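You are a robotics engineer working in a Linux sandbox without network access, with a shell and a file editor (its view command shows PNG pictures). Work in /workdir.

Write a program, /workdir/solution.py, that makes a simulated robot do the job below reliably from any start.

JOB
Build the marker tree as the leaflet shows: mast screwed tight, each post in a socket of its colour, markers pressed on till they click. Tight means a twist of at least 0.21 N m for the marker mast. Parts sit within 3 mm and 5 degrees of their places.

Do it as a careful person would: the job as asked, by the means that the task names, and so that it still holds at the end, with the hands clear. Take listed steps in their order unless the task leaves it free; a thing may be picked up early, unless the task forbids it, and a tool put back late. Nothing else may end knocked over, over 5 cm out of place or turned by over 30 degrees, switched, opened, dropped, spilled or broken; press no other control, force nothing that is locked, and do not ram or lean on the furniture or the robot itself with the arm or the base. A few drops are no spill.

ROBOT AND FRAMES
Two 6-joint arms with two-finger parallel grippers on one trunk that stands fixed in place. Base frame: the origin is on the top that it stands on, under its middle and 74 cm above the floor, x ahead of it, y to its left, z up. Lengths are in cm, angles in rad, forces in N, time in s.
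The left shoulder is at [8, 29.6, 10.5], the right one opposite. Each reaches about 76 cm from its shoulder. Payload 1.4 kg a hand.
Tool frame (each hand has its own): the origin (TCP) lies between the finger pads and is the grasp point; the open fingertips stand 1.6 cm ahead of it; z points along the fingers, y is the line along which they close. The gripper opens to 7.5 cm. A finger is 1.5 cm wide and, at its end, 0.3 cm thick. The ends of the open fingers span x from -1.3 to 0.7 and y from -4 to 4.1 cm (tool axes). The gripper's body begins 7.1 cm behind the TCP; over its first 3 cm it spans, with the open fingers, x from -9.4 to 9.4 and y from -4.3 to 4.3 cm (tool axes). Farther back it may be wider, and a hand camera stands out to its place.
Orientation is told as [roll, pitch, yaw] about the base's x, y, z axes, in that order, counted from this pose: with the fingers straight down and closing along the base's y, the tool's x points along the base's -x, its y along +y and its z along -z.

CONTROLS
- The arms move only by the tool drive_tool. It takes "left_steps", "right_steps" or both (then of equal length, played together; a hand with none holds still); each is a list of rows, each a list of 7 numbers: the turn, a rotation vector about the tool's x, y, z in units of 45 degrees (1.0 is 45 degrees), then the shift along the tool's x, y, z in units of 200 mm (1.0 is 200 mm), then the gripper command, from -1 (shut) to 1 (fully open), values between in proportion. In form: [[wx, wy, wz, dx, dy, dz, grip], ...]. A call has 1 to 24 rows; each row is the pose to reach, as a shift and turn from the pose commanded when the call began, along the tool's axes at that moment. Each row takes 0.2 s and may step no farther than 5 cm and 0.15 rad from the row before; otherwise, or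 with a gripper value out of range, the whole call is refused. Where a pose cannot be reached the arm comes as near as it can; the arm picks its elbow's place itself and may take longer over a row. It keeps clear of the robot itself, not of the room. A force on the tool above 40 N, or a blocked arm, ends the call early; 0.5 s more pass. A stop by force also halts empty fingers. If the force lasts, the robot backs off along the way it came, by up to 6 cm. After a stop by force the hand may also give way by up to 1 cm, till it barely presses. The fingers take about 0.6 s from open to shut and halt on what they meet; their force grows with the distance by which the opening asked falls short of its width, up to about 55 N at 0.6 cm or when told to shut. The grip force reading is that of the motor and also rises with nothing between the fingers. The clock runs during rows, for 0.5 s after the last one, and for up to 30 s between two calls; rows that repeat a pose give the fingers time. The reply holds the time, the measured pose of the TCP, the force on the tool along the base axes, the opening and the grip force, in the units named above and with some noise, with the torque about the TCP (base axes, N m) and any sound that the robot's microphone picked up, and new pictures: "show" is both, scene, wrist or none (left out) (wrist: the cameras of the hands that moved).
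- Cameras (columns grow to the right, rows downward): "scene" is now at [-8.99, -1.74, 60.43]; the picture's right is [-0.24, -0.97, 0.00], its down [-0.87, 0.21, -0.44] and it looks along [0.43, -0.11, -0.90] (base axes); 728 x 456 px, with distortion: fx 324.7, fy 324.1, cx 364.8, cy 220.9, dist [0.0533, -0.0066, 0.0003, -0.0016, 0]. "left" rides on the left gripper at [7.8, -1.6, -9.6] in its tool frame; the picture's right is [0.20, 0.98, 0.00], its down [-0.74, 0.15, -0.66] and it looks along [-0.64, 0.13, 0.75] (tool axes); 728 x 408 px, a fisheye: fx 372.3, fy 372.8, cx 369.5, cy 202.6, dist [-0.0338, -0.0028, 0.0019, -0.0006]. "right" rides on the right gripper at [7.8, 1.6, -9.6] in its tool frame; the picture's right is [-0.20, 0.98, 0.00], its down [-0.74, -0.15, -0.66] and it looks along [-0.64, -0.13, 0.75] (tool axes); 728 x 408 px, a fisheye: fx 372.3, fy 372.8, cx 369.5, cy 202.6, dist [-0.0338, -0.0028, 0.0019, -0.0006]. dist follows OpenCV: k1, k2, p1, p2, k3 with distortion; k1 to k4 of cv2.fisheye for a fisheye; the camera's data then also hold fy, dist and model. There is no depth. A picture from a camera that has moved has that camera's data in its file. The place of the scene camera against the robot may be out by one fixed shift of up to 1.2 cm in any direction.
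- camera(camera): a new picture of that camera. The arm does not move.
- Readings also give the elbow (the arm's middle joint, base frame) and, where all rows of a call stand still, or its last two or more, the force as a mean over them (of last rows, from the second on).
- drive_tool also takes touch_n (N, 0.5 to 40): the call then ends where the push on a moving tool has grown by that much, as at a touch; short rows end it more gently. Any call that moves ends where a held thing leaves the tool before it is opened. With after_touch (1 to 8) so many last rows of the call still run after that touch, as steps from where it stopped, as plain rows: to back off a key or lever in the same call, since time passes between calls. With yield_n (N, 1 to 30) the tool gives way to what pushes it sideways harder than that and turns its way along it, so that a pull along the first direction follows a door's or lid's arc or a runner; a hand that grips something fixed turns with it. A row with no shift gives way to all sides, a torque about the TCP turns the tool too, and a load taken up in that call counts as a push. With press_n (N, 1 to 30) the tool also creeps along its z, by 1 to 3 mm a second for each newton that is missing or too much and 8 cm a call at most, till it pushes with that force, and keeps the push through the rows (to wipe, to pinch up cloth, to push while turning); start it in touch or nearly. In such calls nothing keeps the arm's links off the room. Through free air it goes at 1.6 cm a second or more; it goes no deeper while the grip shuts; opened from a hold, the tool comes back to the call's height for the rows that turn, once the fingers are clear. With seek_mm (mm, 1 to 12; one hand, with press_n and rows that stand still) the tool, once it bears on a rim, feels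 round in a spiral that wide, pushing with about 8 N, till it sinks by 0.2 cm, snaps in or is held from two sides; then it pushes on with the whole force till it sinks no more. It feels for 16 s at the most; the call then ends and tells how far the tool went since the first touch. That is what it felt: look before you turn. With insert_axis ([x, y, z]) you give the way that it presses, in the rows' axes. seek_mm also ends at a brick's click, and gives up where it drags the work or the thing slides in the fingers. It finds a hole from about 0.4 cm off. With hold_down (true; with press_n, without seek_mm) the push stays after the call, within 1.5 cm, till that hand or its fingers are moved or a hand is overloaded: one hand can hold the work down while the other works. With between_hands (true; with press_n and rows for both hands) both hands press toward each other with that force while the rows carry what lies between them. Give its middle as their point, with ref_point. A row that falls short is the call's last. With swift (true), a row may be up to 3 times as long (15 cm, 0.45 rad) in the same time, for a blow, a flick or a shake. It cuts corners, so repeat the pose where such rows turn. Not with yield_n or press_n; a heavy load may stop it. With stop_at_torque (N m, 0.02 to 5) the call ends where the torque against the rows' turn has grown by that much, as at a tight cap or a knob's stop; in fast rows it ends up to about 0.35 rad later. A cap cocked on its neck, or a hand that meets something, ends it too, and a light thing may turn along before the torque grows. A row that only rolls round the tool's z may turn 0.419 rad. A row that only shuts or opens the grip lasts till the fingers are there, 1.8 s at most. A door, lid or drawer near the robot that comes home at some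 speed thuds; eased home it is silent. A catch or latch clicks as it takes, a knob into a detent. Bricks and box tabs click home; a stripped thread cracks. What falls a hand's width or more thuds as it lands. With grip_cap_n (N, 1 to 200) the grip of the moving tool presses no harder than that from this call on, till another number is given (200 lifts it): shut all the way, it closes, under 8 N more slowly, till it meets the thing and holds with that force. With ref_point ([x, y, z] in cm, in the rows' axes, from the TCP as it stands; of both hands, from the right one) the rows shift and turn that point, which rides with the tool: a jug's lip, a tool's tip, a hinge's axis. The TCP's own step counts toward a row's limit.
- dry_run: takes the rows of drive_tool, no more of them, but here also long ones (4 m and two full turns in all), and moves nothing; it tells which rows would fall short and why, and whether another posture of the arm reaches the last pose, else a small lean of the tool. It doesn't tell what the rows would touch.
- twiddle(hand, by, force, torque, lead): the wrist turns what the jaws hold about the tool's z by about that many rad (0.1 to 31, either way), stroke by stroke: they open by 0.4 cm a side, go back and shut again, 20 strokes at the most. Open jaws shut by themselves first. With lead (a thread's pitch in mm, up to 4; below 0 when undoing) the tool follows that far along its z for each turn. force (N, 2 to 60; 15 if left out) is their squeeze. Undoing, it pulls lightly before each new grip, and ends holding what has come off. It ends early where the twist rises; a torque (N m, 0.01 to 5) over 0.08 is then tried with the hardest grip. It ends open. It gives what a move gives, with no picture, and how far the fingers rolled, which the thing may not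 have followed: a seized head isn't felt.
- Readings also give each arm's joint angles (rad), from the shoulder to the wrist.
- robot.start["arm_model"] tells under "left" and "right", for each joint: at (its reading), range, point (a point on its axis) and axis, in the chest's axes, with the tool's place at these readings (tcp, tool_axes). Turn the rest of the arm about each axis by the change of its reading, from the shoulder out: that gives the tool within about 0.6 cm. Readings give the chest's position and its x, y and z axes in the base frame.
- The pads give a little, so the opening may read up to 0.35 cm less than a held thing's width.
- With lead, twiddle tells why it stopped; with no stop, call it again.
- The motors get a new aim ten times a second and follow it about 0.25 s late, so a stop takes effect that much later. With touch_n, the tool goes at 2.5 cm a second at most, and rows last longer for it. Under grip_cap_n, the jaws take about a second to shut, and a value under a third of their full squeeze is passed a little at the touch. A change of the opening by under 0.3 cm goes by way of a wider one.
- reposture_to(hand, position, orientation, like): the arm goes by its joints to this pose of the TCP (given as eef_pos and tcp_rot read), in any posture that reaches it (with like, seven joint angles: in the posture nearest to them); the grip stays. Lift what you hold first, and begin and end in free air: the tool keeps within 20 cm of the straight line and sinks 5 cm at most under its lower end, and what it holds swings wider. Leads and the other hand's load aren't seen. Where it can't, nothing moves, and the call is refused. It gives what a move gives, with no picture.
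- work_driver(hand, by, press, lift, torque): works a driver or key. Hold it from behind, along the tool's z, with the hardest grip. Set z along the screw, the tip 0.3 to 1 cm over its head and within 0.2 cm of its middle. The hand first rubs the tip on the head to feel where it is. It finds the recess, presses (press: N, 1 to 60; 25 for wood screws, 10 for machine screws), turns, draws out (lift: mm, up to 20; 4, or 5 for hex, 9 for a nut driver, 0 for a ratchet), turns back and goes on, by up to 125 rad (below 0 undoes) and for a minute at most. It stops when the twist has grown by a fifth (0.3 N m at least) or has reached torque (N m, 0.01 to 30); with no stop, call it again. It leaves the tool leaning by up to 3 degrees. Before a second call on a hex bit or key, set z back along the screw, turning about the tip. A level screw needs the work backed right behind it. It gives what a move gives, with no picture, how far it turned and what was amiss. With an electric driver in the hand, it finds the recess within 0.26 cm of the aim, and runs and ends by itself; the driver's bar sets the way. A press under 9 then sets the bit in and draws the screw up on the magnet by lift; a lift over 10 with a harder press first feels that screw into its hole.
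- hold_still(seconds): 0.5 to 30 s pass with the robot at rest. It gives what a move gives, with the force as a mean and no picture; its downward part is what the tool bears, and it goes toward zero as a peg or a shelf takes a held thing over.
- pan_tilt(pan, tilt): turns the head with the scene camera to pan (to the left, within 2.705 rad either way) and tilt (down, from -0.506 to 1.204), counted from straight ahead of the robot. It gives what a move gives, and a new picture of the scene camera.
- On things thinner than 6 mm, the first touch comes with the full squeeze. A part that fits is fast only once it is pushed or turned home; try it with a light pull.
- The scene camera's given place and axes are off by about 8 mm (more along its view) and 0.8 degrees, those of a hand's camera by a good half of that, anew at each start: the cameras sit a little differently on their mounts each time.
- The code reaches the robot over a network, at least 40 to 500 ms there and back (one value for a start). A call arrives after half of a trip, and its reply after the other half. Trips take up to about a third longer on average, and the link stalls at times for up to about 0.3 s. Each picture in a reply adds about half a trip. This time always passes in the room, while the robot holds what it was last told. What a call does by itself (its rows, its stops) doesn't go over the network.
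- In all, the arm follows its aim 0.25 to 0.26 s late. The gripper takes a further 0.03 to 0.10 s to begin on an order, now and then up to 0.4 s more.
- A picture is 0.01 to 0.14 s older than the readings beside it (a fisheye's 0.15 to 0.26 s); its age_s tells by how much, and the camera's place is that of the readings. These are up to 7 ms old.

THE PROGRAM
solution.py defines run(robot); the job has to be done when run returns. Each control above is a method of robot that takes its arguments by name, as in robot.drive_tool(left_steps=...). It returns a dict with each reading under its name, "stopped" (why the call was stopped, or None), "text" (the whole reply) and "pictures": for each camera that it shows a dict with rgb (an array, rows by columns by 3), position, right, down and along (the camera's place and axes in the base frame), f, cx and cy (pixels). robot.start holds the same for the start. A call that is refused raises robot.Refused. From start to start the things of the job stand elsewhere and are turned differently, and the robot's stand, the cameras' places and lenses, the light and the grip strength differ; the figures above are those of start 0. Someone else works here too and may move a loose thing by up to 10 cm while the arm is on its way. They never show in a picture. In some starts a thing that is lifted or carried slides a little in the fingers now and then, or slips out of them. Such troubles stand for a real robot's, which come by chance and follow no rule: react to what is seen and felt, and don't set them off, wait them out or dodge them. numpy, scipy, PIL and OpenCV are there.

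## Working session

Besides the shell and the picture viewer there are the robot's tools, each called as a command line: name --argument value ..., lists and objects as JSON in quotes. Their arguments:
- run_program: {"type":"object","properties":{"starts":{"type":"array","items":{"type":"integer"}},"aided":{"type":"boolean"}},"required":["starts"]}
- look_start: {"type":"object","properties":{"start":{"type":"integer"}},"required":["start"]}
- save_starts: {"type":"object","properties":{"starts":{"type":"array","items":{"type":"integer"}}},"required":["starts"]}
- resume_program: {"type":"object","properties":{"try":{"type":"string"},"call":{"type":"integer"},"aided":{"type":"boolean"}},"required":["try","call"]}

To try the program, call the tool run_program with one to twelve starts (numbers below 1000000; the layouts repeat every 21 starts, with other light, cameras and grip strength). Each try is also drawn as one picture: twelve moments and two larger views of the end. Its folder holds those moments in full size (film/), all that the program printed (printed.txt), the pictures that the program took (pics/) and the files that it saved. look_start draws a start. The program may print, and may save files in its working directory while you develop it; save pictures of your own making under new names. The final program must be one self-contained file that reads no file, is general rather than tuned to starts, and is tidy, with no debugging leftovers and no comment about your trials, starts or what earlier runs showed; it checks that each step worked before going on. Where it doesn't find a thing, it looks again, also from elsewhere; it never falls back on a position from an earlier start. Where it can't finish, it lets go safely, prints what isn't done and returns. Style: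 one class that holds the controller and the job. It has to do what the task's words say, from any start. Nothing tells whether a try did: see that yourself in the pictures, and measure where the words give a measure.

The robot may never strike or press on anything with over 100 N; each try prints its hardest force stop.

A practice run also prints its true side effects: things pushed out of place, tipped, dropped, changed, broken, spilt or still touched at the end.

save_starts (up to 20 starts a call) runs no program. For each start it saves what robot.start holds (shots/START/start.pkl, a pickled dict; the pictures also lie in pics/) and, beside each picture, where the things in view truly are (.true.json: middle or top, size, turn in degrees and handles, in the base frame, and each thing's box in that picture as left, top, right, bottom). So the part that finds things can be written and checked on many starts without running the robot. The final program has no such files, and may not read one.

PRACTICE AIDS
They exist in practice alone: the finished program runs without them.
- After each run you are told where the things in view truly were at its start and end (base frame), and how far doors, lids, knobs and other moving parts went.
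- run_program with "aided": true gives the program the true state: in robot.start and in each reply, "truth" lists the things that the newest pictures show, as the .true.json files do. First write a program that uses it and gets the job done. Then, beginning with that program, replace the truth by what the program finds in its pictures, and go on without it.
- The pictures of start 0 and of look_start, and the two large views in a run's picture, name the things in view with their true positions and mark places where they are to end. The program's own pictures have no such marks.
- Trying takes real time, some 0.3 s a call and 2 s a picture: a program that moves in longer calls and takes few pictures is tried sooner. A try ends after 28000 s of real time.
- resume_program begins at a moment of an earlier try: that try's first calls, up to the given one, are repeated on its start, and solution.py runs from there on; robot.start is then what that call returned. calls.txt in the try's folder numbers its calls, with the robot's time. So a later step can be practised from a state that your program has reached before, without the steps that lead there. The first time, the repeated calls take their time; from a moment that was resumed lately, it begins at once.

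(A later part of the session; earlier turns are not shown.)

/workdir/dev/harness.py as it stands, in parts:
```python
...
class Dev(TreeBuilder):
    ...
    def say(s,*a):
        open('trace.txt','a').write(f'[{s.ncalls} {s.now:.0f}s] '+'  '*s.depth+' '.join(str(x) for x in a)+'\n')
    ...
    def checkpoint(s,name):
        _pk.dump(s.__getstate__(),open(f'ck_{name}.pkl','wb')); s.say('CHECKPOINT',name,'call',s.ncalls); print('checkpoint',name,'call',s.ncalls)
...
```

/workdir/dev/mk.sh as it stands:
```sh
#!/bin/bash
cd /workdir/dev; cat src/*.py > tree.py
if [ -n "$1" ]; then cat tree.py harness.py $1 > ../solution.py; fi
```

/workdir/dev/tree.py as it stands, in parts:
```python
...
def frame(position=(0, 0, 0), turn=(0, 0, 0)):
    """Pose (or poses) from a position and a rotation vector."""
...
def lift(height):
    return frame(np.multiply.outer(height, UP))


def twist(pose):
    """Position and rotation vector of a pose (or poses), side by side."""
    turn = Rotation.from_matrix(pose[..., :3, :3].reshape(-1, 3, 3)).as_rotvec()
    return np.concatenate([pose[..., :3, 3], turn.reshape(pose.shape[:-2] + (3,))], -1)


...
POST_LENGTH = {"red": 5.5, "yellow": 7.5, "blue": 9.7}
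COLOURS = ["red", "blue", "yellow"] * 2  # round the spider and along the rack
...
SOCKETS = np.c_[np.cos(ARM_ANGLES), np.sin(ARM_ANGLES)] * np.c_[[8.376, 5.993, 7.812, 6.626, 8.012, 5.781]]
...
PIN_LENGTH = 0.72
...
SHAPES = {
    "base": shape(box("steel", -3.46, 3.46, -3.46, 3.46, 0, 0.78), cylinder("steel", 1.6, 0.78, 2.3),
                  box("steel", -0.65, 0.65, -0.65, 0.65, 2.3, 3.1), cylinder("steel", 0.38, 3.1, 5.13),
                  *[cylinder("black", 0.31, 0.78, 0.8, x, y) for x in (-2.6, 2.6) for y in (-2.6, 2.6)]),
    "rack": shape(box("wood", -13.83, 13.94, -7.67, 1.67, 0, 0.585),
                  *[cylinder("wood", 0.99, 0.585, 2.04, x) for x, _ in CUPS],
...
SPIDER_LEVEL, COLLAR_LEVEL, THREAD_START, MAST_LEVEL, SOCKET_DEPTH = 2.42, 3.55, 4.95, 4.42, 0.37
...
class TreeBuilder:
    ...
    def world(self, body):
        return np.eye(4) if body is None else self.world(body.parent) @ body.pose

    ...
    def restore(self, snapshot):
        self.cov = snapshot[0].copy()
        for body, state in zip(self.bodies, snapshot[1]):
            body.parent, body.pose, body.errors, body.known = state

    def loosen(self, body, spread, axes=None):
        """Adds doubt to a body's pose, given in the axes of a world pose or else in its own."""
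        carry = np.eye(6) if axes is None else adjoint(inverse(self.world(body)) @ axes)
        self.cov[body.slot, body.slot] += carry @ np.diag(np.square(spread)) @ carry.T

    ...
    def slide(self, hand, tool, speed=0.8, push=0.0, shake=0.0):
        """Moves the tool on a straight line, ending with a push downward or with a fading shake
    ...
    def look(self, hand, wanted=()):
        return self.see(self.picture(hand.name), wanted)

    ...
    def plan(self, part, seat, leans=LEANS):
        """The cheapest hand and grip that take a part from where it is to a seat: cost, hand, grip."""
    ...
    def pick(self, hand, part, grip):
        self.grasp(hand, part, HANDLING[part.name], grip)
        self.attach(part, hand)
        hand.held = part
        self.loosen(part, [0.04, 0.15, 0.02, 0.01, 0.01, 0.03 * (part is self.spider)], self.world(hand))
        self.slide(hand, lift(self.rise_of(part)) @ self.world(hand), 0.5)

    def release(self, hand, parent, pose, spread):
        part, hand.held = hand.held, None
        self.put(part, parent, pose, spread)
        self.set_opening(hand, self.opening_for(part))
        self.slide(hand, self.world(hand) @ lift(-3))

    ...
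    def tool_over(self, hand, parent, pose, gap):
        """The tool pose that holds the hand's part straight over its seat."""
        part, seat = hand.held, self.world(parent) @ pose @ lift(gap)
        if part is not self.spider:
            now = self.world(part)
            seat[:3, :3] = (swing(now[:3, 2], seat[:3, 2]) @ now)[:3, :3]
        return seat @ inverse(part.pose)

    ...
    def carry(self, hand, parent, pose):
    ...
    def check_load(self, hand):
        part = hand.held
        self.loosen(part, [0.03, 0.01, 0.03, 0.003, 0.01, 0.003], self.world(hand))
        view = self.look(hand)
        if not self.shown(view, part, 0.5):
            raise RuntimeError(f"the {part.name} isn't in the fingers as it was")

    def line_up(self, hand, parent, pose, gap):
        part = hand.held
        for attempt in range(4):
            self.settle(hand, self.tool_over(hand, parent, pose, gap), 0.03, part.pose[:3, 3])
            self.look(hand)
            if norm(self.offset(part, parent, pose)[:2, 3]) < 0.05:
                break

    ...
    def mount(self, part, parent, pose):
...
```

```bash
cd /workdir/dev; for f in x3.py x4.py x5.py x6.py dbg.py v.py lay.py; do echo "#### $f"; cat $f; done; ls; ls ../runs
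```

```text
#### x3.py
def tries(d,part,parent,seat):
    for k in range(4):
        try:
            if not part.known: d.search([part])
            return d.mount(part,parent,seat)
        except RuntimeError as e:
            if any(h.held for h in d.hands): raise
    raise RuntimeError('gave up')
def run(robot):
    d=restore(robot,'/workdir/runs/011_start1/ck_collar.pkl')
    try:
        seat=lift(4.45); h=tries(d,d.mast,d.base,seat); d.look(h); d.checkpoint('mast')
        for k in range(3):
            o=d.call('twiddle',hand=h.name,by=12.6,force=30,torque=0.4,lead=1.25); d.say({k:v for k,v in o.items() if k.startswith(h.name) or k=='truth'})
            if k==0: d.put(d.mast,d.base,lift(4.5),[.05,.05,.3,.02,.02,0]); h.held=None
            d.loosen(d.mast,[.01,.01,.3,.01,.01,0]); d.look(h); d.say('mast',twist(d.mast.pose),'tool',d.world(h)[:3,3]-d.world(d.base)[:3,3],h.q)
    except Exception: d.say(_tb.format_exc()); print(_tb.format_exc())
#### x4.py
def tr(d,name):
    return [(t['centre'],t.get('yaw')) for t in (d.last or []) if name in t['name']]
def run(robot):
    d=restore(robot,'/workdir/runs/012_start1/ck_mast.pkl'); h=d.hands[1]; m=d.mast
    try:
        grip=inverse(m.pose); A=d.world(d.base)@lift(5.0)
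        ys=np.arange(-np.pi,np.pi,0.05); q=d.joints_for(h,A@spin(ys)@grip); ok=joint_room(q)>.06
        ys=ys[ok][np.argsort(q[ok,5])]; ys=np.unwrap(ys); d.say('range',ys[0],ys[-1])
        def turn(a,b,push,step=.14,**k):
            y=np.linspace(a,b,int(abs(b-a)/step)+2)[1:]; q=d.joints_for(h,A@spin(y)@grip)
            rows=np.array([x+d.pushing(h,x,-push*UP) for x in q])
            d.sync(h)
            try: d.play(h,rows,**k); r=True
            except RuntimeError as e: r=False
            d.say('turn',f'{a:.2f} {b:.2f}','F',h.force,'T',h.torque,'w',h.width,'lag',(h.q-h.command)*1000,'z',(inverse(d.world(d.base))@d.world(h))[:3,3]); return r
        def yaw():
            return ys[np.argmin(abs(d.joints_for(h,A@spin(ys)@grip)[:,5]-h.q[5]))]
        turn(yaw(),ys[0],2)
        for k in range(16):
            r=turn(ys[0],ys[-1],3,stop_at_torque=.15)
            if k==0: d.put(m,d.base,lift(4.95),[.03,.03,.3,.01,.01,0]); h.held=None
            if not r: break
            d.set_opening(h,2.2); d.loosen(m,[.01,.01,.1,.005,.005,0]); d.look(h); d.say('mast',twist(m.pose),tr(d,'mast'))
            A=d.world(d.base)@lift(m.pose[2,3])
            turn(ys[-1],ys[0],0); d.set_opening(h,0)
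        d.loosen(m,[.01,.01,.1,.005,.005,0]); d.look(h); d.say('mast',twist(m.pose),tr(d,'mast')); d.checkpoint('snug')
        y=yaw()
        for k in range(12):
            turn(y,y-.03,1,.01); y-=.03
        d.look(h); d.say('mast',twist(m.pose),tr(d,'mast'))
    except Exception: d.say(_tb.format_exc()); print(_tb.format_exc())
#### x5.py
def tr(d,name):
    return [(t['centre'],t.get('yaw')) for t in (d.last or []) if name in t['name']]
def run(robot):
    d=restore(robot,'/workdir/runs/013_start1/ck_snug.pkl'); h=d.hands[1]; m=d.mast
    try:
        d.set_opening(h,3.2); d.slide(h,d.world(h)@lift(-3))
        h,grip=d.tighten(); d.look(h); d.say(tr(d,'mast')); d.checkpoint('hub')
        y=0
        for k in range(24):
            d.turn(h,grip,y,y-.025,0,.0126); y-=.025
            r=(d.world(h)[:3,3]-d.world(m)[:3,3])/100
            d.say(f'{y:.3f}','F',h.force,'T',h.torque,'Tz',round(h.torque[2]+np.cross(r,h.force)[2],2),'w',h.width,'lag',(h.q-h.command)*1000,'yaw',np.degrees(twist(d.world(h)@inverse(d.world(d.base)@grip))[5]).round(1))
            if k%4==3: d.picture(h.name); d.say(tr(d,'mast'))
        d.set_opening(h,4.5); d.slide(h,d.world(h)@lift(-3)); d.look(h); d.say(tr(d,'mast')); d.checkpoint('tight')
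    except Exception: d.say(_tb.format_exc()); print(_tb.format_exc())
#### x6.py
def tr(d,name):
    return [(t['centre'],t.get('yaw')) for t in (d.last or []) if name in t['name']]
def run(robot):
    d=restore(robot,'/workdir/runs/014_start1/ck_hub.pkl'); h=d.hands[1]; m=d.mast
    grip=inverse(d.world(d.base)@lift(m.pose[2,3]))@d.world(h)
    try:
        y=0
        for k in range(30):
            if joint_room(d.joints_for(h,d.world(d.base)@lift(m.pose[2,3])@spin(y-.06)@grip))<.03: break
            d.turn(h,grip,y,y-.06,0,.02); y-=.06; t=h.torque[2]; lag=(h.q-h.command)*1000
            if k%2==1: d.look(h)
            d.say(f'{y:.2f} read {t:.2f}',lag,'w',h.width,tr(d,'mast')[:1],apply(d.relative(h,m)[0],np.array([0,0,1.1]))[0])
        d.set_opening(h,4.5); d.look(h); d.say(tr(d,'mast'))
    except Exception: d.say(_tb.format_exc()); print(_tb.format_exc())
#### dbg.py
import sys,pickle,time; sys.path.insert(0,'/workdir/dev')
from tree import *
np.set_printoptions(precision=3,suppress=True,linewidth=170)
def sheet(ims,cols,name='/workdir/dev/a.png'):
    ims=list(ims)
    while len(ims)%cols: ims.append(np.zeros_like(ims[0]))
    cv2.imwrite(name,np.vstack([np.hstack(ims[i:i+cols]) for i in range(0,len(ims),cols)])[...,::-1])
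def draw(b,view,f=1,beads=False,roi=None,bodies=None):
    im=cv2.resize(view.image.clip(0,255).astype(np.uint8),None,fx=f,fy=f,interpolation=cv2.INTER_CUBIC)
    for body in (bodies if bodies is not None else b.bodies):
        if body.shape is not None and body.known:
            e=b.edges(view,body)
            if e is not None:
                for u in e.pixels: cv2.circle(im,tuple(int(x) for x in ((u+.5)*f-.5)*16),10,(255,0,255),-1,cv2.LINE_AA,4)
    if beads:
        back=inverse(b.world(view.camera))
        for h in b.hands:
            if h.camera is view.camera: continue
            B=np.vstack(b.arm_beads(h,h.q,h.width))
            for body in (b.stand,h.parent): B=np.vstack([B,b.moved_beads(b.world(body),body.shape.beads)]) if body is b.stand else B
            for x in B:
                c=apply(back,x[:3])[0]
                if c[2]>x[3]:
                    P=outline(ball('robot',x[3],c),np.zeros(3),0.01)[0]
                    if (unit(P)[:,2]>.35).all(): cv2.polylines(im,[(project(view.lens,P)*f).astype(np.int32)],True,(255,255,0),1,cv2.LINE_AA)
    return im if roi is None else im[int(roi[1]*f):int(roi[3]*f),int(roi[0]*f):int(roi[2]*f)]
def sd(b,ref,body):
    T,J=b.relative(ref,body); return np.sqrt(np.diag(J@b.cov@J.T))
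def load(run,n):
    d,name,p=pickle.load(open(f'/workdir/runs/{run}/v/{n}.pkl','rb')); b=TreeBuilder.__new__(TreeBuilder); b.__dict__.update(d)
    for x in b.bodies:
        if x.name in SHAPES: x.shape=SHAPES[x.name]
    p=dict(p); p['rgb']=cv2.imdecode(p['rgb'],1); return b,b.view_of(name,p)
def around(b,v,body,half=(90,60),f=4,dots=True):
    c=project(v.lens,apply(b.relative(v.camera,body)[0],body.shape.centre))[0]
    x=int(np.clip(c[0]-half[0],0,v.lens.size[0]-2*half[0])); y=int(np.clip(c[1]-half[1],0,v.lens.size[1]-2*half[1]))
    return draw(b,v,f,roi=(x,y,x+2*half[0],y+2*half[1]),bodies=None if dots else [])
def ck(run,name):
    b=TreeBuilder.__new__(TreeBuilder); b.__dict__.update(pickle.load(open(f'/workdir/runs/{run}/ck_{name}.pkl','rb'))); return b
#### v.py
# v.py run n[:part[:half]] ...   overlay after see
from dbg import *
ims=[]
for a in sys.argv[2:]:
    a=a.split(':'); b,v=load(sys.argv[1],a[0]); b.see(v); print(a,{b.bodies[i].name+str(i):int(s*99) for i,s in v.scores.items()})
    if len(a)==1: ims.append(cv2.resize(draw(b,v,2),(728,408),interpolation=cv2.INTER_AREA)); continue
    body=b.bodies[int(a[1])] if a[1].isdigit() else getattr(b,a[1]); h=int(a[2]) if len(a)>2 else 60
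    ims.append(np.hstack([cv2.resize(around(b,v,body,(h,h*408//364),4,d),(364,408),interpolation=cv2.INTER_AREA) for d in (False,True)]))
sheet(ims,2)
#### lay.py
from vis0 import *
import json
def truth(s):
    T={}
    for c in ('scene','left','right'):
        for t in json.load(open(f'/workdir/shots/{s}/pics/000_{c}.true.json'))['things']: T[(t['name'],tuple(t['centre']))]=t
    return list(T.values())
if __name__=='__main__':
  ims=[]
  for s in range(21):
    T=truth(s); P=[t for t in T if 'post' in t['name']]; d=pickle.load(open(f'../shots/{s}/start.pkl','rb'))
    print(s,len(T),sorted(set(t['name'] for t in T)-{'red post','blue post','yellow post','small marker','large marker','marker mast','clamp collar','marker spider'}),[t['size'] for t in T if 'spider' in t['name']],[t['yaw'] for t in P][:1],[(t['name'][0],t['centre'][:2]) for t in P if t['name'][0]=='r'])
    ims.append(cv2.resize(d['pictures']['scene']['rgb'],None,fx=.55,fy=.55,interpolation=cv2.INTER_AREA)); cv2.putText(ims[-1],str(s),(5,240),0,.8,(255,255,0),2)
  sheet(ims[1:],4,'a.png')
a.png
b.png
b1.pkl
ba.py
ba_005_start1.pkl
ba_005_start22.pkl
base.py
bb_005_start1.pkl
bb_005_start22.pkl
cal1.py
chk.py
dbg.py
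e1.py
e2.py
e3.py
e4.py
ed.py
err.py
err2.py
errdata.pkl
fing.py
geo.py
harness.py
kin.py
lay.py
leaf.png
m0.png
m1.png
m2.png
m3.png
mk.sh
o1.txt
o2.txt
plot.py
src
src_bak
t.py
t2.py
t3.py
t4.py
t5.py
t6.py
t6b.py
t7.py
t8.py
t9.py
tree.py
trk.py
v.py
v2.py
vis0.py
x1.py
x2.py
x3.py
x4.py
x5.py
x6.py
003_start1
004_start1
005_start1
005_start22
006_start1
007_start1
008_start0
008_start1
009_start0
010_start1
011_start1
012_start1
013_start1
014_start1
015_start1
016_start1
```

View /workdir/start0/pics/000_scene.png

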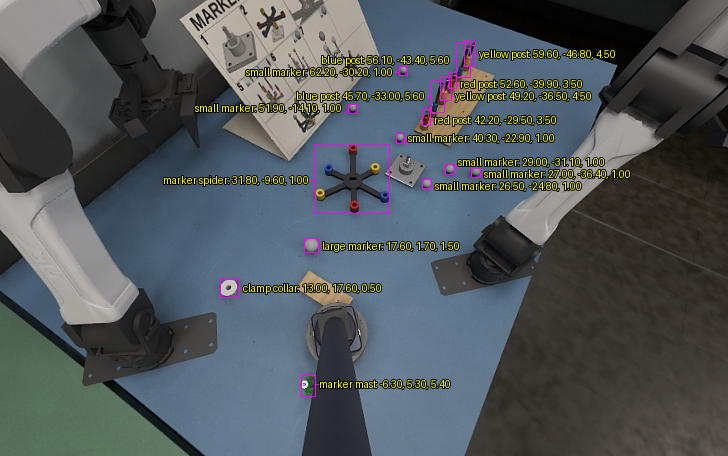

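```bash
cd /workdir/dev; cat > x7.py <<'EOF'
def tr(d,name):
    return [(t['centre'],t.get('yaw')) for t in (d.last or []) if name in t['name']]
def run(robot):
    d=restore(robot,'/workdir/runs/014_start1/ck_tight.pkl')
    for b in d.bodies:
        if b.name in SHAPES: b.shape=SHAPES[b.name]
    try:
        for i in (0,2):
            post=d.posts[i]; seat=frame((*SOCKETS[i],SOCKET_DEPTH))
            h=d.mount(post,d.spider,seat); d.look(h); d.say('truth',tr(d,post.name),tr(d,'spider'))
            d.checkpoint(f'in{i}')
            d.release(h,d.spider,seat,[.03,.03,.2,.015,.015,0]); d.look(h); d.say('post',twist(post.pose),tr(d,post.name))
            d.checkpoint(f'post{i}')
    except Exception: d.say(_tb.format_exc()); print(_tb.format_exc())
EOF
./mk.sh x7.py
```

```text
(no output)
```

resume_program --try "014_start1" --call 221 --aided true

```text
start 1: the program ran to its end; ended at 790 s after 71 calls; force stops 0; side effects: none; picture: runs/017_start1/film.png
truly, at the start (base frame, cm): marker spider middle [32.4, 13.1, 1.0], turned 9.0 degrees; clamp collar middle [17.9, 8.2, 0.5], turned -151.0 degrees; red post middle [29.0, -20.7, 3.5], turned -90.0 degrees; blue post middle [29.0, -40.3, 5.6], turned -90.0 degrees; yellow post middle [29.0, -30.5, 4.5], turned -90.0 degrees; red post middle [29.0, -35.4, 3.5], turned -90.0 degrees; blue post middle [29.0, -25.6, 5.6], turned -90.0 degrees; yellow post middle [29.0, -45.2, 4.5], turned -90.0 degrees; marker mast middle [36.5, -10.3, 5.4], turned 9.0 degrees; small marker middle [20.3, -16.5, 1.0], turned 153.0 degrees; small marker middle [36.3, -30.9, 1.0], turned -54.0 degrees; small marker middle [33.6, -26.5, 1.0], turned -51.0 degrees; small marker middle [39.5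, -37.3, 1.0], turned 15.0 degrees; small marker middle [24.3, -14.1, 1.0], turned 96.0 degrees; small marker middle [16.9, -32.5, 1.0], turned -55.0 degrees; large marker middle [48.9, 22.8, 1.5], turned 44.0 degrees
truly, at the end (base frame, cm): marker spider middle [26.8, -8.4, 3.3], turned -90.0 degrees; clamp collar middle [26.7, -7.5, 4.0], turned -83.0 degrees; red post middle [26.7, -15.9, 5.7], turned -120.0 degrees; yellow post middle [33.7, -3.9, 6.7], turned 29.0 degrees; blue post middle [29.0, -25.6, 5.6], turned -90.0 degrees; yellow post middle [29.0, -45.2, 4.5], turned -90.0 degrees; marker mast middle [26.8, -7.5, 9.8], turned 26.0 degrees; small marker middle [20.3, -16.5, 1.0], turned 153.0 degrees; small marker middle [36.3, -30.9, 1.0], turned -54.0 degrees; small marker middle [33.6, -26.5, 1.0], turned -51.0 degrees; small marker middle [24.3, -14.1, 1.0], turned 96.0 degrees; large marker middle [48.9, 22.8, 1.5], turned 44.0 degrees; leaflet middle [58.8, -19.8, 13.3], turned -96.0 degrees; wheel roller middle [17.5, 80.6, 1.8], turned -90.0 degrees; wheel roller middle [9.1, 80.6, 1.8], turned -90.0 degrees; wheel roller middle [17.5, 85.8, 1.8], turned -90.0 degrees
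checkpoint in0 call 252
checkpoint post0 call 255
checkpoint in2 call 289
checkpoint post2 call 292
```

```bash
cd /workdir/dev; cut -c1-230 ../runs/017_start1/trace.txt
```

```text
[221 600s] mount rp19 spid [8.38 0.   0.37]
[221 600s]   plan rp19 [ 26.29 -15.85   2.79] ..
[221 600s]     -> (0.97,righ,[ 0.24 -0.14  3.5 ]) cpu 0.4
[221 600s]   pick righ rp19 [ 0.24 -0.14  3.5 ]
[222 602s]     travel righ [ 0.34 -0.11  2.07  1.06  1.39 -0.67]
[225 611s]     pic 52 right fing:95 base:68 rack:87 spid:96 mast:74 coll:99 rp19:87 bp20:89 yp21:86 sm25:99 sm26:99 sm27:99 sm28:99 sm29:99
[226 614s]     slide  miss [ 0.05 -0.23  0.22] F [0.5 0.  0.4] w 2.83  lag [-5.9 -5.3 -4.1  8.2 -0.3 -7.9]
[227 618s]     slide {'shake': 0.008} miss [-0.02 -0.04 -0.09] F [ 0.4 -0.4 -0.2] w 2.83  lag [-2.1  0.3  3.5 -3.1 -1.6 -3.8]
[228 618s]     pic 53 right fing:99 base:61 rack:82 spid:94 mast:80 coll:94 rp19:83 bp20:88 yp21:81 sm25:99 sm26:99 sm27:85 sm28:99 sm29:99
[229 623s]     slide {'shake': 0.008} miss [-0.04 -0.07 -0.1 ] F [3.1 1.6 0.4] w 2.83  lag [-2.4  0.4  3.9 -2.4 -3.1 -4.9]
[230 626s]     slide {'shake': 0.008} miss [-0.02  0.   -0.05] F [-1.   0.1 -0.4] w 2.83  lag [-1.3  0.6  4.2 -3.9  0.1  1.3]
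[232 631s]     slide  miss [ 0.02  0.08 -0.36] F [-0.8 -0.2 -1.3] w 1.17 off [  2.19 -13.16  -1.11] tilt 0.3 lag [  1.9  11.4   6.6 -10.3   0.   -0.7]
[232 631s]   carry righ spid [8.38 0.   0.37]
[232 631s]     travel righ [ 0.56 -0.09  2.01  1.04  1.53  0.08]
[233 635s]   insert righ spid [8.38 0.   0.37]
[234 635s]     pic 54 right fing:93 base:60 rack:83 spid:95 mast:81 coll:96 rp19:79 bp20:90 yp21:92 rp22:89 lm18:85 sm26:95 sm27:99 sm28:90 sm29:99
[234 635s]       held [ 0.46 -0.01  3.43] [-0.21  0.   -0.98] off [-0.01  0.11  3.22] tilt 0.5 sd [0.04 0.04 0.03]
[234 635s]     line_up righ spid [8.38 0.   0.37] 1.73
[235 640s]       slide {'shake': 0.008} miss [-0.04 -0.05 -0.09] F [-0.9 -0.5 -0.2] w 1.17 off [ 0.06 -0.06  1.64] tilt 0.4 lag [-1.3  4.  -0.1  2.4 -0.7 -1.7]
[236 644s]       slide {'shake': 0.008} miss [-0.02 -0.03 -0.07] F [ 0.6 -0.5 -0.1] w 1.17 off [ 0.03 -0.02  1.66] tilt 0.1 lag [-0.3  1.   4.1 -2.   1.6  0.9]
[237 648s]       slide {'shake': 0.008} miss [ 0.02  0.05 -0.01] F [1.1 1.8 0.6] w 1.17 off [-0.05  0.03  1.72] tilt 0.2 lag [ 1.4  0.7  3.7 -3.8  2.1  3.3]
[238 651s]       slide {'shake': 0.008} miss [-0.03  0.04 -0.  ] F [-0.7 -0.3 -0.7] w 1.17 off [-0.05 -0.03  1.73] tilt 0.0 lag [-0.1  0.7  3.7 -3.3 -0.9 -3.2]
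[239 655s]       slide {'shake': 0.008} miss [-0.05  0.04 -0.04] F [0.5 0.4 0.3] w 1.17 off [-0.03 -0.07  1.69] tilt 0.3 lag [ 2.   3.9  2.  -0.5  1.4  2.3]
[240 655s]       pic 55 right fing:91 base:40 rack:80 spid:94 mast:73 coll:97 rp19:74 bp20:90 yp21:91 rp22:92 lm18:84 sm26:95 sm27:99 sm28:94 sm29:99
[240 655s]         held [ 0.46 -0.01  3.42] [-0.21  0.   -0.98] off [ 0.03 -0.05  1.69] tilt 0.3 sd [0.03 0.03 0.03]
[241 660s]       slide {'shake': 0.008} miss [ 0.06 -0.06  0.01] F [ 0.1  0.6 -0.9] w 1.17 off [0.06 0.06 1.74] tilt 0.0 lag [-0.8  3.3  1.5 -1.1 -1.7 -2.7]
[242 664s]       slide {'shake': 0.008} miss [-0.01 -0.06  0.04] F [-0.6 -1.3 -0.1] w 1.17 off [ 0.05 -0.01  1.77] tilt 0.2 lag [ 0.4 -1.1  4.4 -2.1 -1.5 -0.5]
[243 667s]       slide {'shake': 0.008} miss [0.06 0.04 0.11] F [0.2 0.6 0.1] w 1.17 off [-0.04  0.05  1.83] tilt 0.2 lag [-1.8  4.9 -4.8  4.6 -1.1 -0.3]
[244 671s]       slide {'shake': 0.008} miss [-0.01 -0.02  0.01] F [-0.1  1.1  0.5] w 1.17 off [0.02 0.01 1.74] tilt 0.2 lag [0.1 0.5 0.4 0.6 2.3 1.3]
[245 671s]       pic 56 right fing:93 base:43 rack:79 spid:94 mast:71 coll:99 rp19:71 bp20:90 yp21:91 rp22:92 lm18:75 sm26:95 sm27:99 sm28:94 sm29:99
[245 671s]         held [ 0.47 -0.01  3.41] [-0.21  0.   -0.98] off [-0.01  0.02  1.75] tilt 0.3 sd [0.03 0.03 0.03]
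[246 675s]     slide  miss [-0.03  0.02  0.28] F [1.3 0.3 2.5] w 1.17 off [-0.01 -0.01  1.31] tilt 0.3 lag [ 2.5 -2.5 -7.7 10.6  3.3  2.7]
[247 678s]     slide  miss [-0.02  0.02  0.17] F [-0.1 -0.5  0.3] w 1.17 off [-0.01 -0.01  0.17] tilt 0.2 lag [ 2.1  0.4 -6.1  8.1  2.7  2.4]
[248 679s]     slide {'push': 4.62} miss [-0.03 -0.06  0.08] F [-3.5 -1.3  4.6] w 1.17 off [ 0.08 -0.02  0.08] tilt 0.4 lag [  1.9 -13.7 -15.3   5.    1.6   1.3]
[249 681s]     slide {'push': 9.24} miss [-0.05 -0.07  0.06] F [-0.4 -0.2  9.6] w 1.17 off [ 0.08 -0.02  0.06] tilt 0.5 lag [  0.7 -30.9 -24.8   0.7  -3.5   4.3]
[250 684s]     slide {'push': 14} miss [-0.06 -0.08  0.03] F [-0.7 -0.5 13.9] w 1.17 off [ 0.1  -0.04  0.03] tilt 0.4 lag [  2.2 -40.8 -41.4   3.7  -7.4   3.1]
[251 685s]     slide  miss [0.02 0.03 0.09] F [-0.5  0.3  0.5] w 1.17 off [ 0.06 -0.02  0.12] tilt 0.5 lag [-1.  -0.6 -1.7  1.6 -5.  -0.8]
[251 685s]   -> righ cpu 6.3
[252 685s] pic 57 right fing:92 base:37 rack:75 spid:95 mast:84 coll:95 rp19:70 bp20:92 yp21:92 rp22:99 lm18:84 sm26:99 sm27:99 sm28:91 sm29:99
[252 685s]   held [ 0.47 -0.01  3.41] [-0.21  0.   -0.98] off [ 0.04 -0.05  0.11] tilt 0.5 sd [0.03 0.03 0.03]
[252 685s] truth [([26.7, -15.9, 5.7], -120.0), ([29.0, -35.4, 3.5], -90.0)] [([26.8, -8.4, 3.3], -90.0)]
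[252 685s] CHECKPOINT in0 call 252
[252 685s] release righ spid [8.38 0.   0.37] (0.03,0.03,0.20,0.01)
[254 690s]   slide  miss [ 0.04 -0.   -0.3 ] F [-0.1 -0.5 -1.7] w 2.77  lag [-2.6 11.1  3.5 -5.3 -3.3 -3.2]
[255 690s] pic 58 right fing:96 base:43 rack:83 spid:95 mast:70 coll:99 rp19:85 bp20:91 yp21:91 rp22:91 lm18:89 sm26:99 sm27:99 sm28:99 sm29:99
[255 690s] post [ 8.38 -0.    0.43  0.   -0.    0.  ] [([26.7, -15.9, 5.7], -120.0), ([29.0, -35.4, 3.5], -90.0)]
[255 690s] CHECKPOINT post0 call 255
[255 690s] mount yp21 spid [-3.69  6.89  0.37]
[255 690s]   plan yp21 [33.2  -3.79  2.79] ..
[255 690s]     -> (1.10,righ,[-0.24 -0.14  3.5 ]) cpu 0.2
[255 690s]   pick righ yp21 [-0.24 -0.14  3.5 ]
[255 690s]     travel righ [-0.03 -0.16  2.1   1.12  1.71  1.04]
[258 700s]     pic 59 right fing:92 rack:99 bp20:90 yp21:89 rp22:92 sm27:99 sm28:99 sm29:99 sm30:99
[259 703s]     slide  miss [0.05 0.06 0.12] F [ 0.4 -0.1  0.3] w 2.77  lag [ 6.2 -3.1 -2.3  2.6  6.   3.6]
[260 706s]     slide {'shake': 0.008} miss [-0.01  0.06 -0.07] F [-0.1 -0.1 -0.1] w 2.77  lag [ 4.2 -0.9  3.5 -3.6  2.6  2.6]
[261 706s]     pic 60 right fing:92 rack:99 bp20:87 yp21:89 rp22:71 sm27:84 sm28:99 sm29:99 sm30:99
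[262 711s]     slide {'shake': 0.008} miss [-0.1  -0.02 -0.05] F [-0.9 -0.3  0.4] w 2.77  lag [-1.5  0.4  1.5  2.1 -0.3  0.4]
[263 714s]     slide {'shake': 0.008} miss [ 0.04  0.   -0.1 ] F [-0.6 -0.6 -0.9] w 2.77  lag [ 1.3  3.1  2.7 -3.3 -1.6  2.7]
[265 719s]     slide  miss [ 0.11  0.   -0.23] F [ 0.   0.3 -1.8] w 1.16  lag [ 0.6  8.7  2.7 -6.2  0.6  1.1]
[265 719s]   carry righ spid [-3.69  6.89  0.37]
[265 719s]     travel righ [ 0.73  0.4   1.44  1.12  1.46 -0.27]
[267 728s]   insert righ spid [-3.69  6.89  0.37]
[268 728s]     pic 61 right fing:89 spid:93 mast:75 yp21:73
[268 728s]       held [0.46 0.01 3.39] [-0.2   0.   -0.98] off [0.07 0.07 3.11] tilt 0.2 sd [0.04 0.03 0.03]
[268 728s]     line_up righ spid [-3.69  6.89  0.37] 1.73
[269 732s]       slide {'shake': 0.008} miss [-0.01 -0.03 -0.1 ] F [-1.2 -1.4 -1.5] w 1.16 off [ 0.03 -0.01  1.63] tilt 0.0 lag [-0.  -0.3  4.5 -4.1  1.5  1.8]
[270 736s]       slide {'shake': 0.008} miss [-0.13 -0.02 -0.07] F [-3.7 -2.5 -2.7] w 1.16 off [ 0.03 -0.13  1.66] tilt 0.2 lag [ 2.5 -1.1  6.9 -2.4  0.8 -1.4]
[271 740s]       slide {'shake': 0.008} miss [ 0.02  0.1  -0.02] F [1.5 1.1 0. ] w 1.16 off [-0.1   0.02  1.71] tilt 0.1 lag [ 1.5  2.6  1.3 -2.2  2.4  2.5]
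[272 744s]       slide {'shake': 0.008} miss [ 0.03 -0.01  0.03] F [0.2 0.9 0. ] w 1.16 off [0.01 0.03 1.76] tilt 0.1 lag [ 1.5  0.3  3.1 -3.2  1.2  2.3]
[273 747s]       slide {'shake': 0.008} miss [ 0.1  -0.04  0.08] F [-1.6 -1.8 -1.2] w 1.16 off [0.03 0.09 1.82] tilt 0.3 lag [-2.3  2.7 -3.1  1.8 -3.   0.8]
[274 747s]       pic 62 right fing:88 base:74 spid:90 mast:71 yp21:74
[274 747s]         held [0.47 0.01 3.38] [-0.2   0.   -0.98] off [0.05 0.12 1.8 ] tilt 0.3 sd [0.03 0.03 0.03]
[275 752s]       slide {'shake': 0.008} miss [ 0.1  -0.16  0.02] F [-1.1 -1.9 -1.4] w 1.16 off [0.17 0.1  1.75] tilt 0.1 lag [-1.1  1.6 -0.9  1.7  2.  -2.2]
[276 755s]       slide {'shake': 0.008} miss [-0.16 -0.08 -0.22] F [ 0.1  0.  -1.2] w 1.16 off [ 0.1  -0.17  1.5 ] tilt 0.4 lag [-1.3  1.7  8.  -1.7  0.5 -1.1]
[277 759s]       slide {'shake': 0.008} miss [0.05 0.11 0.08] F [ 0.6  1.3 -0.4] w 1.16 off [-0.12  0.08  1.81] tilt 0.4 lag [ 0.3  0.4  3.5 -4.5  3.6  2.9]
[278 763s]       slide {'shake': 0.008} miss [-0.01  0.04  0.03] F [ 0.3  1.1 -0.6] w 1.16 off [-0.04  0.    1.76] tilt 0.2 lag [ 0.6  0.9  2.6 -2.5  2.7 -0.8]
[279 766s]       slide {'shake': 0.008} miss [-0.02  0.08  0.07] F [-0.6 -0.1 -1.7] w 1.16 off [-0.08 -0.02  1.8 ] tilt 0.1 lag [-0.9  2.3 -1.8  0.8  1.9  2.3]
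[280 766s]       pic 63 right fing:88 base:99 spid:89 mast:55 yp21:74
[280 766s]         held [0.47 0.01 3.38] [-0.2   0.   -0.98] off [-0.06  0.    1.8 ] tilt 0.1 sd [0.03 0.02 0.03]
[281 771s]       slide {'shake': 0.008} miss [0.01 0.01 0.04] F [-0.2  0.   0.4] w 1.16 off [-0.01  0.01  1.77] tilt 0.1 lag [ 0.6  2.4 -2.1  1.1  1.6  1.7]
[282 771s]       pic 64 right fing:89 base:83 spid:92 mast:61 yp21:74
[282 771s]         held [0.47 0.01 3.38] [-0.2   0.   -0.98] off [-0.02 -0.    1.77] tilt 0.1 sd [0.03 0.02 0.03]
[283 774s]     slide  miss [-0.01 -0.02  0.29] F [0.8 0.7 1.2] w 1.16 off [ 0.01 -0.01  1.32] tilt 0.1 lag [ 0.3 -1.  -7.4  8.9  1.   0.5]
[284 777s]     slide  miss [-0.03 -0.04  0.46] F [ 0.3 -0.9  1.4] w 1.16 off [ 0.03 -0.03  0.46] tilt 0.1 lag [  1.3  -3.5 -10.7  14.8   1.1   1.5]
[285 779s]     slide {'push': 4.62} miss [-0.06 -0.06  0.07] F [0.6 1.  4.8] w 1.16 off [ 0.06 -0.07  0.07] tilt 0.1 lag [  0.1 -21.5 -13.2   3.3  -1.9   2.6]
[286 781s]     slide {'push': 9.24} miss [-0.06 -0.08  0.03] F [-0.2  0.4  8.2] w 1.16 off [ 0.09 -0.07  0.03] tilt 0.3 lag [  2.3 -38.9 -30.3   7.9  -4.    2.9]
[287 784s]     slide {'push': 14} miss [-0.07 -0.11 -0.01] F [-1.4 -1.  12.2] w 1.16 off [ 0.13 -0.07 -0.01] tilt 0.3 lag [  1.7 -61.7 -40.9   5.4  -4.    5.6]
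[288 785s]     slide  miss [0.02 0.04 0.14] F [-1.4 -0.8 -0.3] w 1.16 off [ 0.07 -0.04  0.13] tilt 0.1 lag [-2.3 -1.3 -1.  -0.4 -1.  -1.2]
[288 785s]   -> righ cpu 4.4
[289 785s] pic 65 right fing:93 base:84 spid:94 mast:57 yp21:66
[289 785s]   held [0.47 0.   3.38] [-0.2   0.   -0.98] off [ 0.06 -0.03  0.14] tilt 0.2 sd [0.03 0.02 0.03]
[289 785s] truth [([33.7, -3.9, 6.7], 29.0)] [([26.8, -8.4, 3.3], -90.0)]
[289 785s] CHECKPOINT in2 call 289
[289 785s] release righ spid [-3.69  6.89  0.37] (0.03,0.03,0.20,0.01)
[291 789s]   slide  miss [-0.05  0.08 -0.31] F [-4.4 -3.2 -2.9] w 2.76  lag [ 2.8 10.1  0.8 -2.6  3.1  4.3]
[292 789s] pic 66 right fing:97 base:91 spid:93 mast:71 yp21:88 lm18:91
[292 789s] post [-3.67  6.9   0.44  0.    0.   -0.  ] [([33.7, -3.9, 6.7], 29.0)]
[292 789s] CHECKPOINT post2 call 292
```

```bash
cd /workdir/dev; rm -f a.png; OMP_NUM_THREADS=1 python v.py 017_start1 56:19:70 57:19:70 58:19:70 66:21:80 | cut -c1-100
cat > x8.py <<'EOF'
def tr(d,name):
    return [(t['centre'],t.get('yaw')) for t in (d.last or []) if name in t['name']]
def run(robot):
    d=restore(robot,'/workdir/runs/017_start1/ck_post2.pkl')
    for b in d.bodies:
        if b.name in SHAPES: b.shape=SHAPES[b.name]
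    try:
        for i,j in ((0,0),(2,1)):
            post=d.posts[i]; seat=lift(POST_LENGTH[COLOURS[i]]-PIN_LENGTH); m=d.markers[j]
            cost,h,grip=d.plan(m,d.world(post)@seat); d.pick(h,m,grip); d.carry(h,post,seat); d.check_load(h)
            d.line_up(h,post,seat,PIN_LENGTH+.3); d.checkpoint(f'over{i}')
            d.slide(h,d.tool_over(h,post,seat,.3),.1)
            for p in range(2,32,2):
                d.sounds=''; d.slide(h,d.tool_over(h,post,seat,0),.2,push=p)
                if 'click' in d.sounds: break
            d.slide(h,d.world(h),.2); d.loosen(m,[.1,.01,.1,.003,.1,.003],d.world(h)); d.look(h); d.say('truth',tr(d,post.name),tr(d,'small'))
            d.checkpoint(f'on{i}')
            d.release(h,post,seat,[.03,.03,.2,.015,.015,0]); d.look(h); d.say('marker',twist(m.pose),tr(d,'small'))
            d.checkpoint(f'marker{i}')
    except Exception: d.say(_tb.format_exc()); print(_tb.format_exc())
EOF
./mk.sh x8.py
```

```text
['56', '19', '70'] {'fingers9': 92, 'base11': 47, 'rack12': 79, 'spider15': 94, 'mast17': 72, 'colla
['57', '19', '70'] {'fingers9': 93, 'base11': 35, 'rack12': 75, 'spider15': 95, 'mast17': 82, 'colla
['58', '19', '70'] {'fingers9': 94, 'base11': 42, 'rack12': 85, 'spider15': 95, 'mast17': 71, 'colla
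['66', '21', '80'] {'fingers9': 97, 'base11': 91, 'spider15': 93, 'mast17': 72, 'yellow post21': 87,
```

resume_program --try "017_start1" --call 292 --aided true

```text
start 1: the program ran to its end; ended at 887 s after 37 calls; force stops 0; side effects: none; picture: runs/018_start1/film.png
truly, at the start (base frame, cm): marker spider middle [32.4, 13.1, 1.0], turned 9.0 degrees; clamp collar middle [17.9, 8.2, 0.5], turned -151.0 degrees; red post middle [29.0, -20.7, 3.5], turned -90.0 degrees; blue post middle [29.0, -40.3, 5.6], turned -90.0 degrees; yellow post middle [29.0, -30.5, 4.5], turned -90.0 degrees; red post middle [29.0, -35.4, 3.5], turned -90.0 degrees; blue post middle [29.0, -25.6, 5.6], turned -90.0 degrees; yellow post middle [29.0, -45.2, 4.5], turned -90.0 degrees; marker mast middle [36.5, -10.3, 5.4], turned 9.0 degrees; small marker middle [20.3, -16.5, 1.0], turned 153.0 degrees; small marker middle [36.3, -30.9, 1.0], turned -54.0 degrees; small marker middle [33.6, -26.5, 1.0], turned -51.0 degrees; small marker middle [39.5, -37.3, 1.0], turned 15.0 degrees; small marker middle [24.3, -14.1, 1.0], turned 96.0 degrees; small marker middle [16.9, -32.5, 1.0], turned -55.0 degrees; large marker middle [48.9, 22.8, 1.5], turned 44.0 degrees
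truly, at the end (base frame, cm): marker spider middle [26.8, -8.4, 3.3], turned -90.0 degrees; clamp collar middle [26.7, -7.5, 4.0], turned -83.0 degrees; red post middle [26.8, -15.9, 5.7], turned -120.0 degrees; blue post middle [29.0, -40.3, 5.6], turned -90.0 degrees; yellow post middle [33.7, -3.9, 6.7], turned 29.0 degrees; red post middle [29.0, -35.4, 3.5], turned -90.0 degrees; blue post middle [29.0, -25.6, 5.6], turned -90.0 degrees; yellow post middle [29.0, -45.2, 4.5], turned -90.0 degrees; marker mast middle [26.8, -7.5, 9.8], turned 26.0 degrees; small marker middle [26.8, -15.9, 8.7], turned 102.0 degrees; small marker middle [36.3, -30.9, 1.0], turned -54.0 degrees; small marker middle [33.6, -26.5, 1.0], turned -51.0 degrees; small marker middle [39.5, -37.3, 1.0], turned 15.0 degrees; small marker middle [24.3, -14.1, 1.0], turned 96.0 degrees; small marker middle [16.9, -32.5, 1.0], turned -55.0 degrees; large marker middle [48.9, 22.8, 1.5], turned 44.0 degrees
checkpoint over0 call 308
checkpoint on0 call 326
checkpoint marker0 call 329
Traceback (most recent call last):
  File "solution.py", line 1595, in run
    cost,h,grip=d.plan(m,d.world(post)@seat); d.pick(h,m,grip); d.carry(h,post,seat); d.check_load(h)
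                                              ~~~~~~^^^^^^^^^^
  File "solution.py", line 1574, in g
    r=f(s,*a,**k)
  File "solution.py", line 1420, in pick
    self.grasp(hand, part, HANDLING[part.name], grip)
    ~~~~~~~~~~^^^^^^^^^^^^^^^^^^^^^^^^^^^^^^^^^^^^^^^
  File "solution.py", line 1402, in grasp
    self.set_opening(hand, how.opening)
    ~~~~~~~~~~~~~~~~^^^^^^^^^^^^^^^^^^^
  File "solution.py", line 1202, in set_opening
    if opening != hand.opening:
                  ^^^^^^^^^^^^
AttributeError: 'NoneType' object has no attribute 'opening'
```

```bash
cd /workdir/dev; cut -c1-230 ../runs/018_start1/trace.txt | head -70
```

```text
[292 789s] plan sm25 [ 26.33 -15.84   7.62]
[292 789s]   -> (0.90,righ,[-0.19  0.33  1.9 ]) cpu 0.5
[292 789s] pick righ sm25 [-0.19  0.33  1.9 ]
[293 792s]   travel righ [ 0.69 -0.31  2.31  1.02  1.38 -0.68]
[295 800s]   pic 67 right fing:94 base:33 rack:85 spid:97 mast:81 coll:99 rp19:87 bp20:91 sm25:99 sm26:99 sm29:99
[296 804s]   slide  miss [0.26 0.01 0.14] F [ 0.5 -0.3  1. ] w 3.37  lag [-2.3  3.7 -8.2  1.8  4.7  1.4]
[297 807s]   slide {'shake': 0.008} miss [ 0.1   0.03 -0.02] F [ 1.3 -0.4  0.5] w 3.37  lag [-2.1  1.7 -0.  -4.9  1.1  3.3]
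[298 811s]   slide {'shake': 0.008} miss [-0.05  0.02  0.05] F [ 0.5  0.1 -0.9] w 3.37  lag [-3.1 -0.2 -1.3  0.4 -4.8 -2.6]
[299 811s]   pic 68 right fing:87 base:19 rack:69 spid:91 rp19:87 bp20:91 sm25:94 sm26:99 sm29:91
[300 816s]   slide {'shake': 0.008} miss [-0.12 -0.04 -0.08] F [ 0.1  0.5 -0.3] w 3.37  lag [ 0.1  2.9  1.6 -1.  -0.5  1.6]
[301 820s]   slide {'shake': 0.008} miss [ 0.01 -0.01  0.01] F [ 0.6  0.5 -0.5] w 3.37  lag [ 1.4  1.6  0.9 -1.6  1.9  2.7]
[303 824s]   slide  miss [-0.02 -0.08 -0.19] F [-1.3 -1.5 -0.9] w 1.71  lag [-3.5  6.   6.  -5.4  0.5 -4. ]
[303 824s] carry righ rp19 [0.   0.   4.78]
[303 824s]   travel righ [ 0.56 -0.11  1.93  1.14  1.54  0.07]
[305 830s] pic 69 right fing:92 base:51 rack:86 spid:96 mast:95 coll:99 rp19:78 bp20:95 yp21:90 rp22:93 lm18:82 sm25:79 sm26:99 sm27:99 sm28:99 sm29:99
[305 830s]   held [-0.01 -0.01  1.95] [-0.21 -0.   -0.98] off [-0.1   0.09  2.52] tilt 0.3 sd [0.04 0.06 0.05]
[305 830s] line_up righ rp19 [0.   0.   4.78] 1.02
[306 835s]   slide {'shake': 0.008} miss [ 0.01 -0.06 -0.09] F [ 0.7  1.5 -0.6] w 1.71 off [0.06 0.   0.93] tilt 0.2 lag [ 0.2  2.2  1.6 -0.7  0.2 -0.8]
[307 838s]   slide {'shake': 0.008} miss [ 0.01 -0.01  0.  ] F [-0.2  0.   0.5] w 1.71 off [0.02 0.01 1.02] tilt 0.1 lag [-0.2  2.1  0.2  0.5  0.9  1.8]
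[308 838s]   pic 70 right fing:93 base:43 rack:85 spid:95 mast:90 coll:99 rp19:78 bp20:92 yp21:90 rp22:90 lm18:81 sm25:82 sm26:99 sm27:99 sm28:99 sm29:94
[308 838s]     held [-0.02 -0.01  1.96] [-0.21 -0.   -0.98] off [-0.01 -0.    1.  ] tilt 0.2 sd [0.03 0.05 0.04]
[308 838s] CHECKPOINT over0 call 308
[309 842s] slide  miss [0.05 0.11 0.21] F [0.1 0.2 0.1] w 1.71 off [-0.11  0.05  0.5 ] tilt 0.1 lag [  1.7   5.5 -10.8   8.3   0.7   0.4]
[310 844s] TEXT drive_tool None ['heard: snap']
[310 844s] slide {'push': 2} miss [-0.03  0.03 -0.  ] F [ 0.7 -0.4  1.6] w 1.71 off [-0.03 -0.03 -0.  ] tilt 0.1 lag [-0.1 -2.7 -6.6  1.  -1.3 -1. ]
[311 846s] slide {'push': 4} miss [-0.03  0.02 -0.02] F [ 0.8 -0.1  4.2] w 1.71 off [-0.02 -0.03 -0.02] tilt 0.1 lag [ -1.3  -9.4 -11.3  -1.   -1.4   4. ]
[312 848s] slide {'push': 6} miss [ 0.    0.01 -0.03] F [-0.9 -0.8  4.1] w 1.71 off [-0.   -0.   -0.03] tilt 0.2 lag [  2.8 -11.4 -20.5   1.1  -1.9   2.5]
[313 850s] slide {'push': 8} miss [ 0.01  0.01 -0.04] F [-0.2 -0.9  7.3] w 1.71 off [ 0.   -0.   -0.04] tilt 0.4 lag [  0.5 -15.  -28.2   2.2  -4.5   0.3]
[314 852s] slide {'push': 10} miss [ 0.01 -0.02 -0.06] F [0.6 0.8 9.1] w 1.71 off [ 0.04  0.01 -0.06] tilt 0.3 lag [ -0.3 -22.8 -31.9  -0.4  -3.    3.7]
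[315 854s] slide {'push': 12} miss [ 0.01 -0.03 -0.07] F [ 0.1  1.4 12.4] w 1.71 off [ 0.04  0.01 -0.07] tilt 0.2 lag [ -0.4 -30.3 -36.1  -2.9  -5.2   1.7]
[316 856s] slide {'push': 14} miss [ 0.02 -0.02 -0.06] F [ 0.5 -0.2 13.3] w 1.71 off [ 0.03  0.02 -0.06] tilt 0.3 lag [ -0.5 -33.8 -44.6  -1.2  -9.    2.1]
[317 859s] slide {'push': 16} miss [ 0.01 -0.04 -0.07] F [ 1.3  1.  15.5] w 1.71 off [ 0.05  0.01 -0.08] tilt 0.2 lag [  1.  -43.1 -46.9  -4.8  -9.    2. ]
[318 862s] slide {'push': 18} miss [ 0.02 -0.05 -0.09] F [-0.8  0.3 16.3] w 1.71 off [ 0.06  0.02 -0.09] tilt 0.2 lag [ -1.7 -47.4 -54.   -4.6 -10.4   3.7]
[319 864s] slide {'push': 20} miss [ 0.03 -0.06 -0.1 ] F [ 0.1 -0.2 18.7] w 1.71 off [ 0.06  0.03 -0.1 ] tilt 0.2 lag [  0.1 -53.6 -59.   -6.4 -10.4   1.9]
[320 867s] slide {'push': 22} miss [ 0.03 -0.07 -0.12] F [-1.3  0.7 19.3] w 1.71 off [ 0.08  0.03 -0.13] tilt 0.4 lag [ -0.8 -56.5 -67.   -4.7 -11.9   5.2]
[321 870s] slide {'push': 24} miss [ 0.03 -0.07 -0.16] F [ 0.3  0.7 21.4] w 1.71 off [ 0.08  0.03 -0.17] tilt 0.4 lag [ -0.2 -62.  -71.8  -6.5 -14.2   2. ]
[322 873s] slide {'push': 26} miss [ 0.03 -0.11 -0.4 ] F [-1.1 -1.2 22.6] w 1.71 off [ 0.13  0.01 -0.4 ] tilt 0.6 lag [  0.9 -62.6 -73.4 -11.3 -13.8   3.5]
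[323 877s] slide {'push': 28} miss [-0.04 -0.15 -0.48] F [ 0.6  0.1 23.3] w 1.71 off [ 0.18 -0.06 -0.48] tilt 0.8 lag [ -1.9 -67.3 -77.3 -10.9 -15.8   3.7]
[324 880s] slide {'push': 30} miss [-0.07 -0.21 -0.53] F [-1.5  0.2 24.2] w 1.71 off [ 0.24 -0.09 -0.53] tilt 1.0 lag [ -1.7 -72.8 -81.7 -11.  -15.2   5.2]
[325 882s] slide  miss [0.16 0.26 0.51] F [ 0.4 -0.3  5.3] w 1.71 off [-0.05  0.1  -0.02] tilt 0.3 lag [  3.2  -8.4 -10.1   0.8  -4.9   2.6]
[326 882s] pic 71 right fing:93 base:55 rack:76 spid:95 mast:78 coll:99 rp19:83 bp20:91 yp21:93 rp22:90 lm18:77 sm25:86 sm26:95 sm27:94 sm28:99 sm29:99
[326 882s]   held [ 0.01 -0.01  1.96] [-0.25 -0.   -0.97] off [-0.04  0.08 -0.03] tilt 2.1 sd [0.05 0.09 0.06]
[326 882s] truth [([26.8, -15.9, 5.6], -120.0), ([29.0, -35.4, 3.5], -90.0)] [([26.8, -15.9, 8.7], 102.0), ([36.3, -30.9, 1.0], -54.0), ([33.6, -26.5, 1.0], -51.0), ([39.5, -37.3, 1.0], 15.0), ([24.3, -14.1, 1.0], 96.0), ([16.9, -
[326 882s] CHECKPOINT on0 call 326
[326 882s] release righ rp19 [0.   0.   4.78] (0.03,0.03,0.20,0.01)
[328 886s]   slide  miss [-0.08  0.02 -0.18] F [ 0.7  0.6 -0.7] w 3.37  lag [ 1.8  1.5  7.9 -5.  -0.6  2.5]
[329 886s] pic 72 right fing:94 base:55 rack:82 spid:97 mast:93 coll:97 rp19:81 bp20:91 yp21:86 rp22:93 lm18:89 sm25:99 sm26:99 sm27:99 sm28:99 sm29:92
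[329 886s] marker [ 0.01  0.01  4.85 -0.    0.    0.  ] [([26.8, -15.9, 8.7], 102.0), ([36.3, -30.9, 1.0], -54.0), ([33.6, -26.5, 1.0], -51.0), ([39.5, -37.3, 1.0], 15.0), ([24.3, -14.1, 1.0], 96.0), ([16.9, -32.5, 1.0], -55.0)]
[329 886s] CHECKPOINT marker0 call 329
[329 886s] plan sm26 [33.22 -3.83  9.68]
[329 886s]   -> (inf,None,None) cpu 0.3
[329 886s] pick None sm26 None
[329 886s] Traceback (most recent call last):
  File "solution.py", line 1595, in run
    cost,h,grip=d.plan(m,d.world(post)@seat); d.pick(h,m,grip); d.carry(h,post,seat); d.check_load(h)
                                              ~~~~~~^^^^^^^^^^
  File "solution.py", line 1574, in g
    r=f(s,*a,**k)
  File "solution.py", line 1420, in pick
    self.grasp(hand, part, HANDLING[part.name], grip)
    ~~~~~~~~~~^^^^^^^^^^^^^^^^^^^^^^^^^^^^^^^^^^^^^^^
  File "solution.py", line 1402, in grasp
    self.set_opening(hand, how.opening)
    ~~~~~~~~~~~~~~~~^^^^^^^^^^^^^^^^^^^
  File "solution.py", line 1202, in set_opening
    if opening != hand.opening:
                  ^^^^^^^^^^^^
AttributeError: 'NoneType' object has no attribute 'opening'
```

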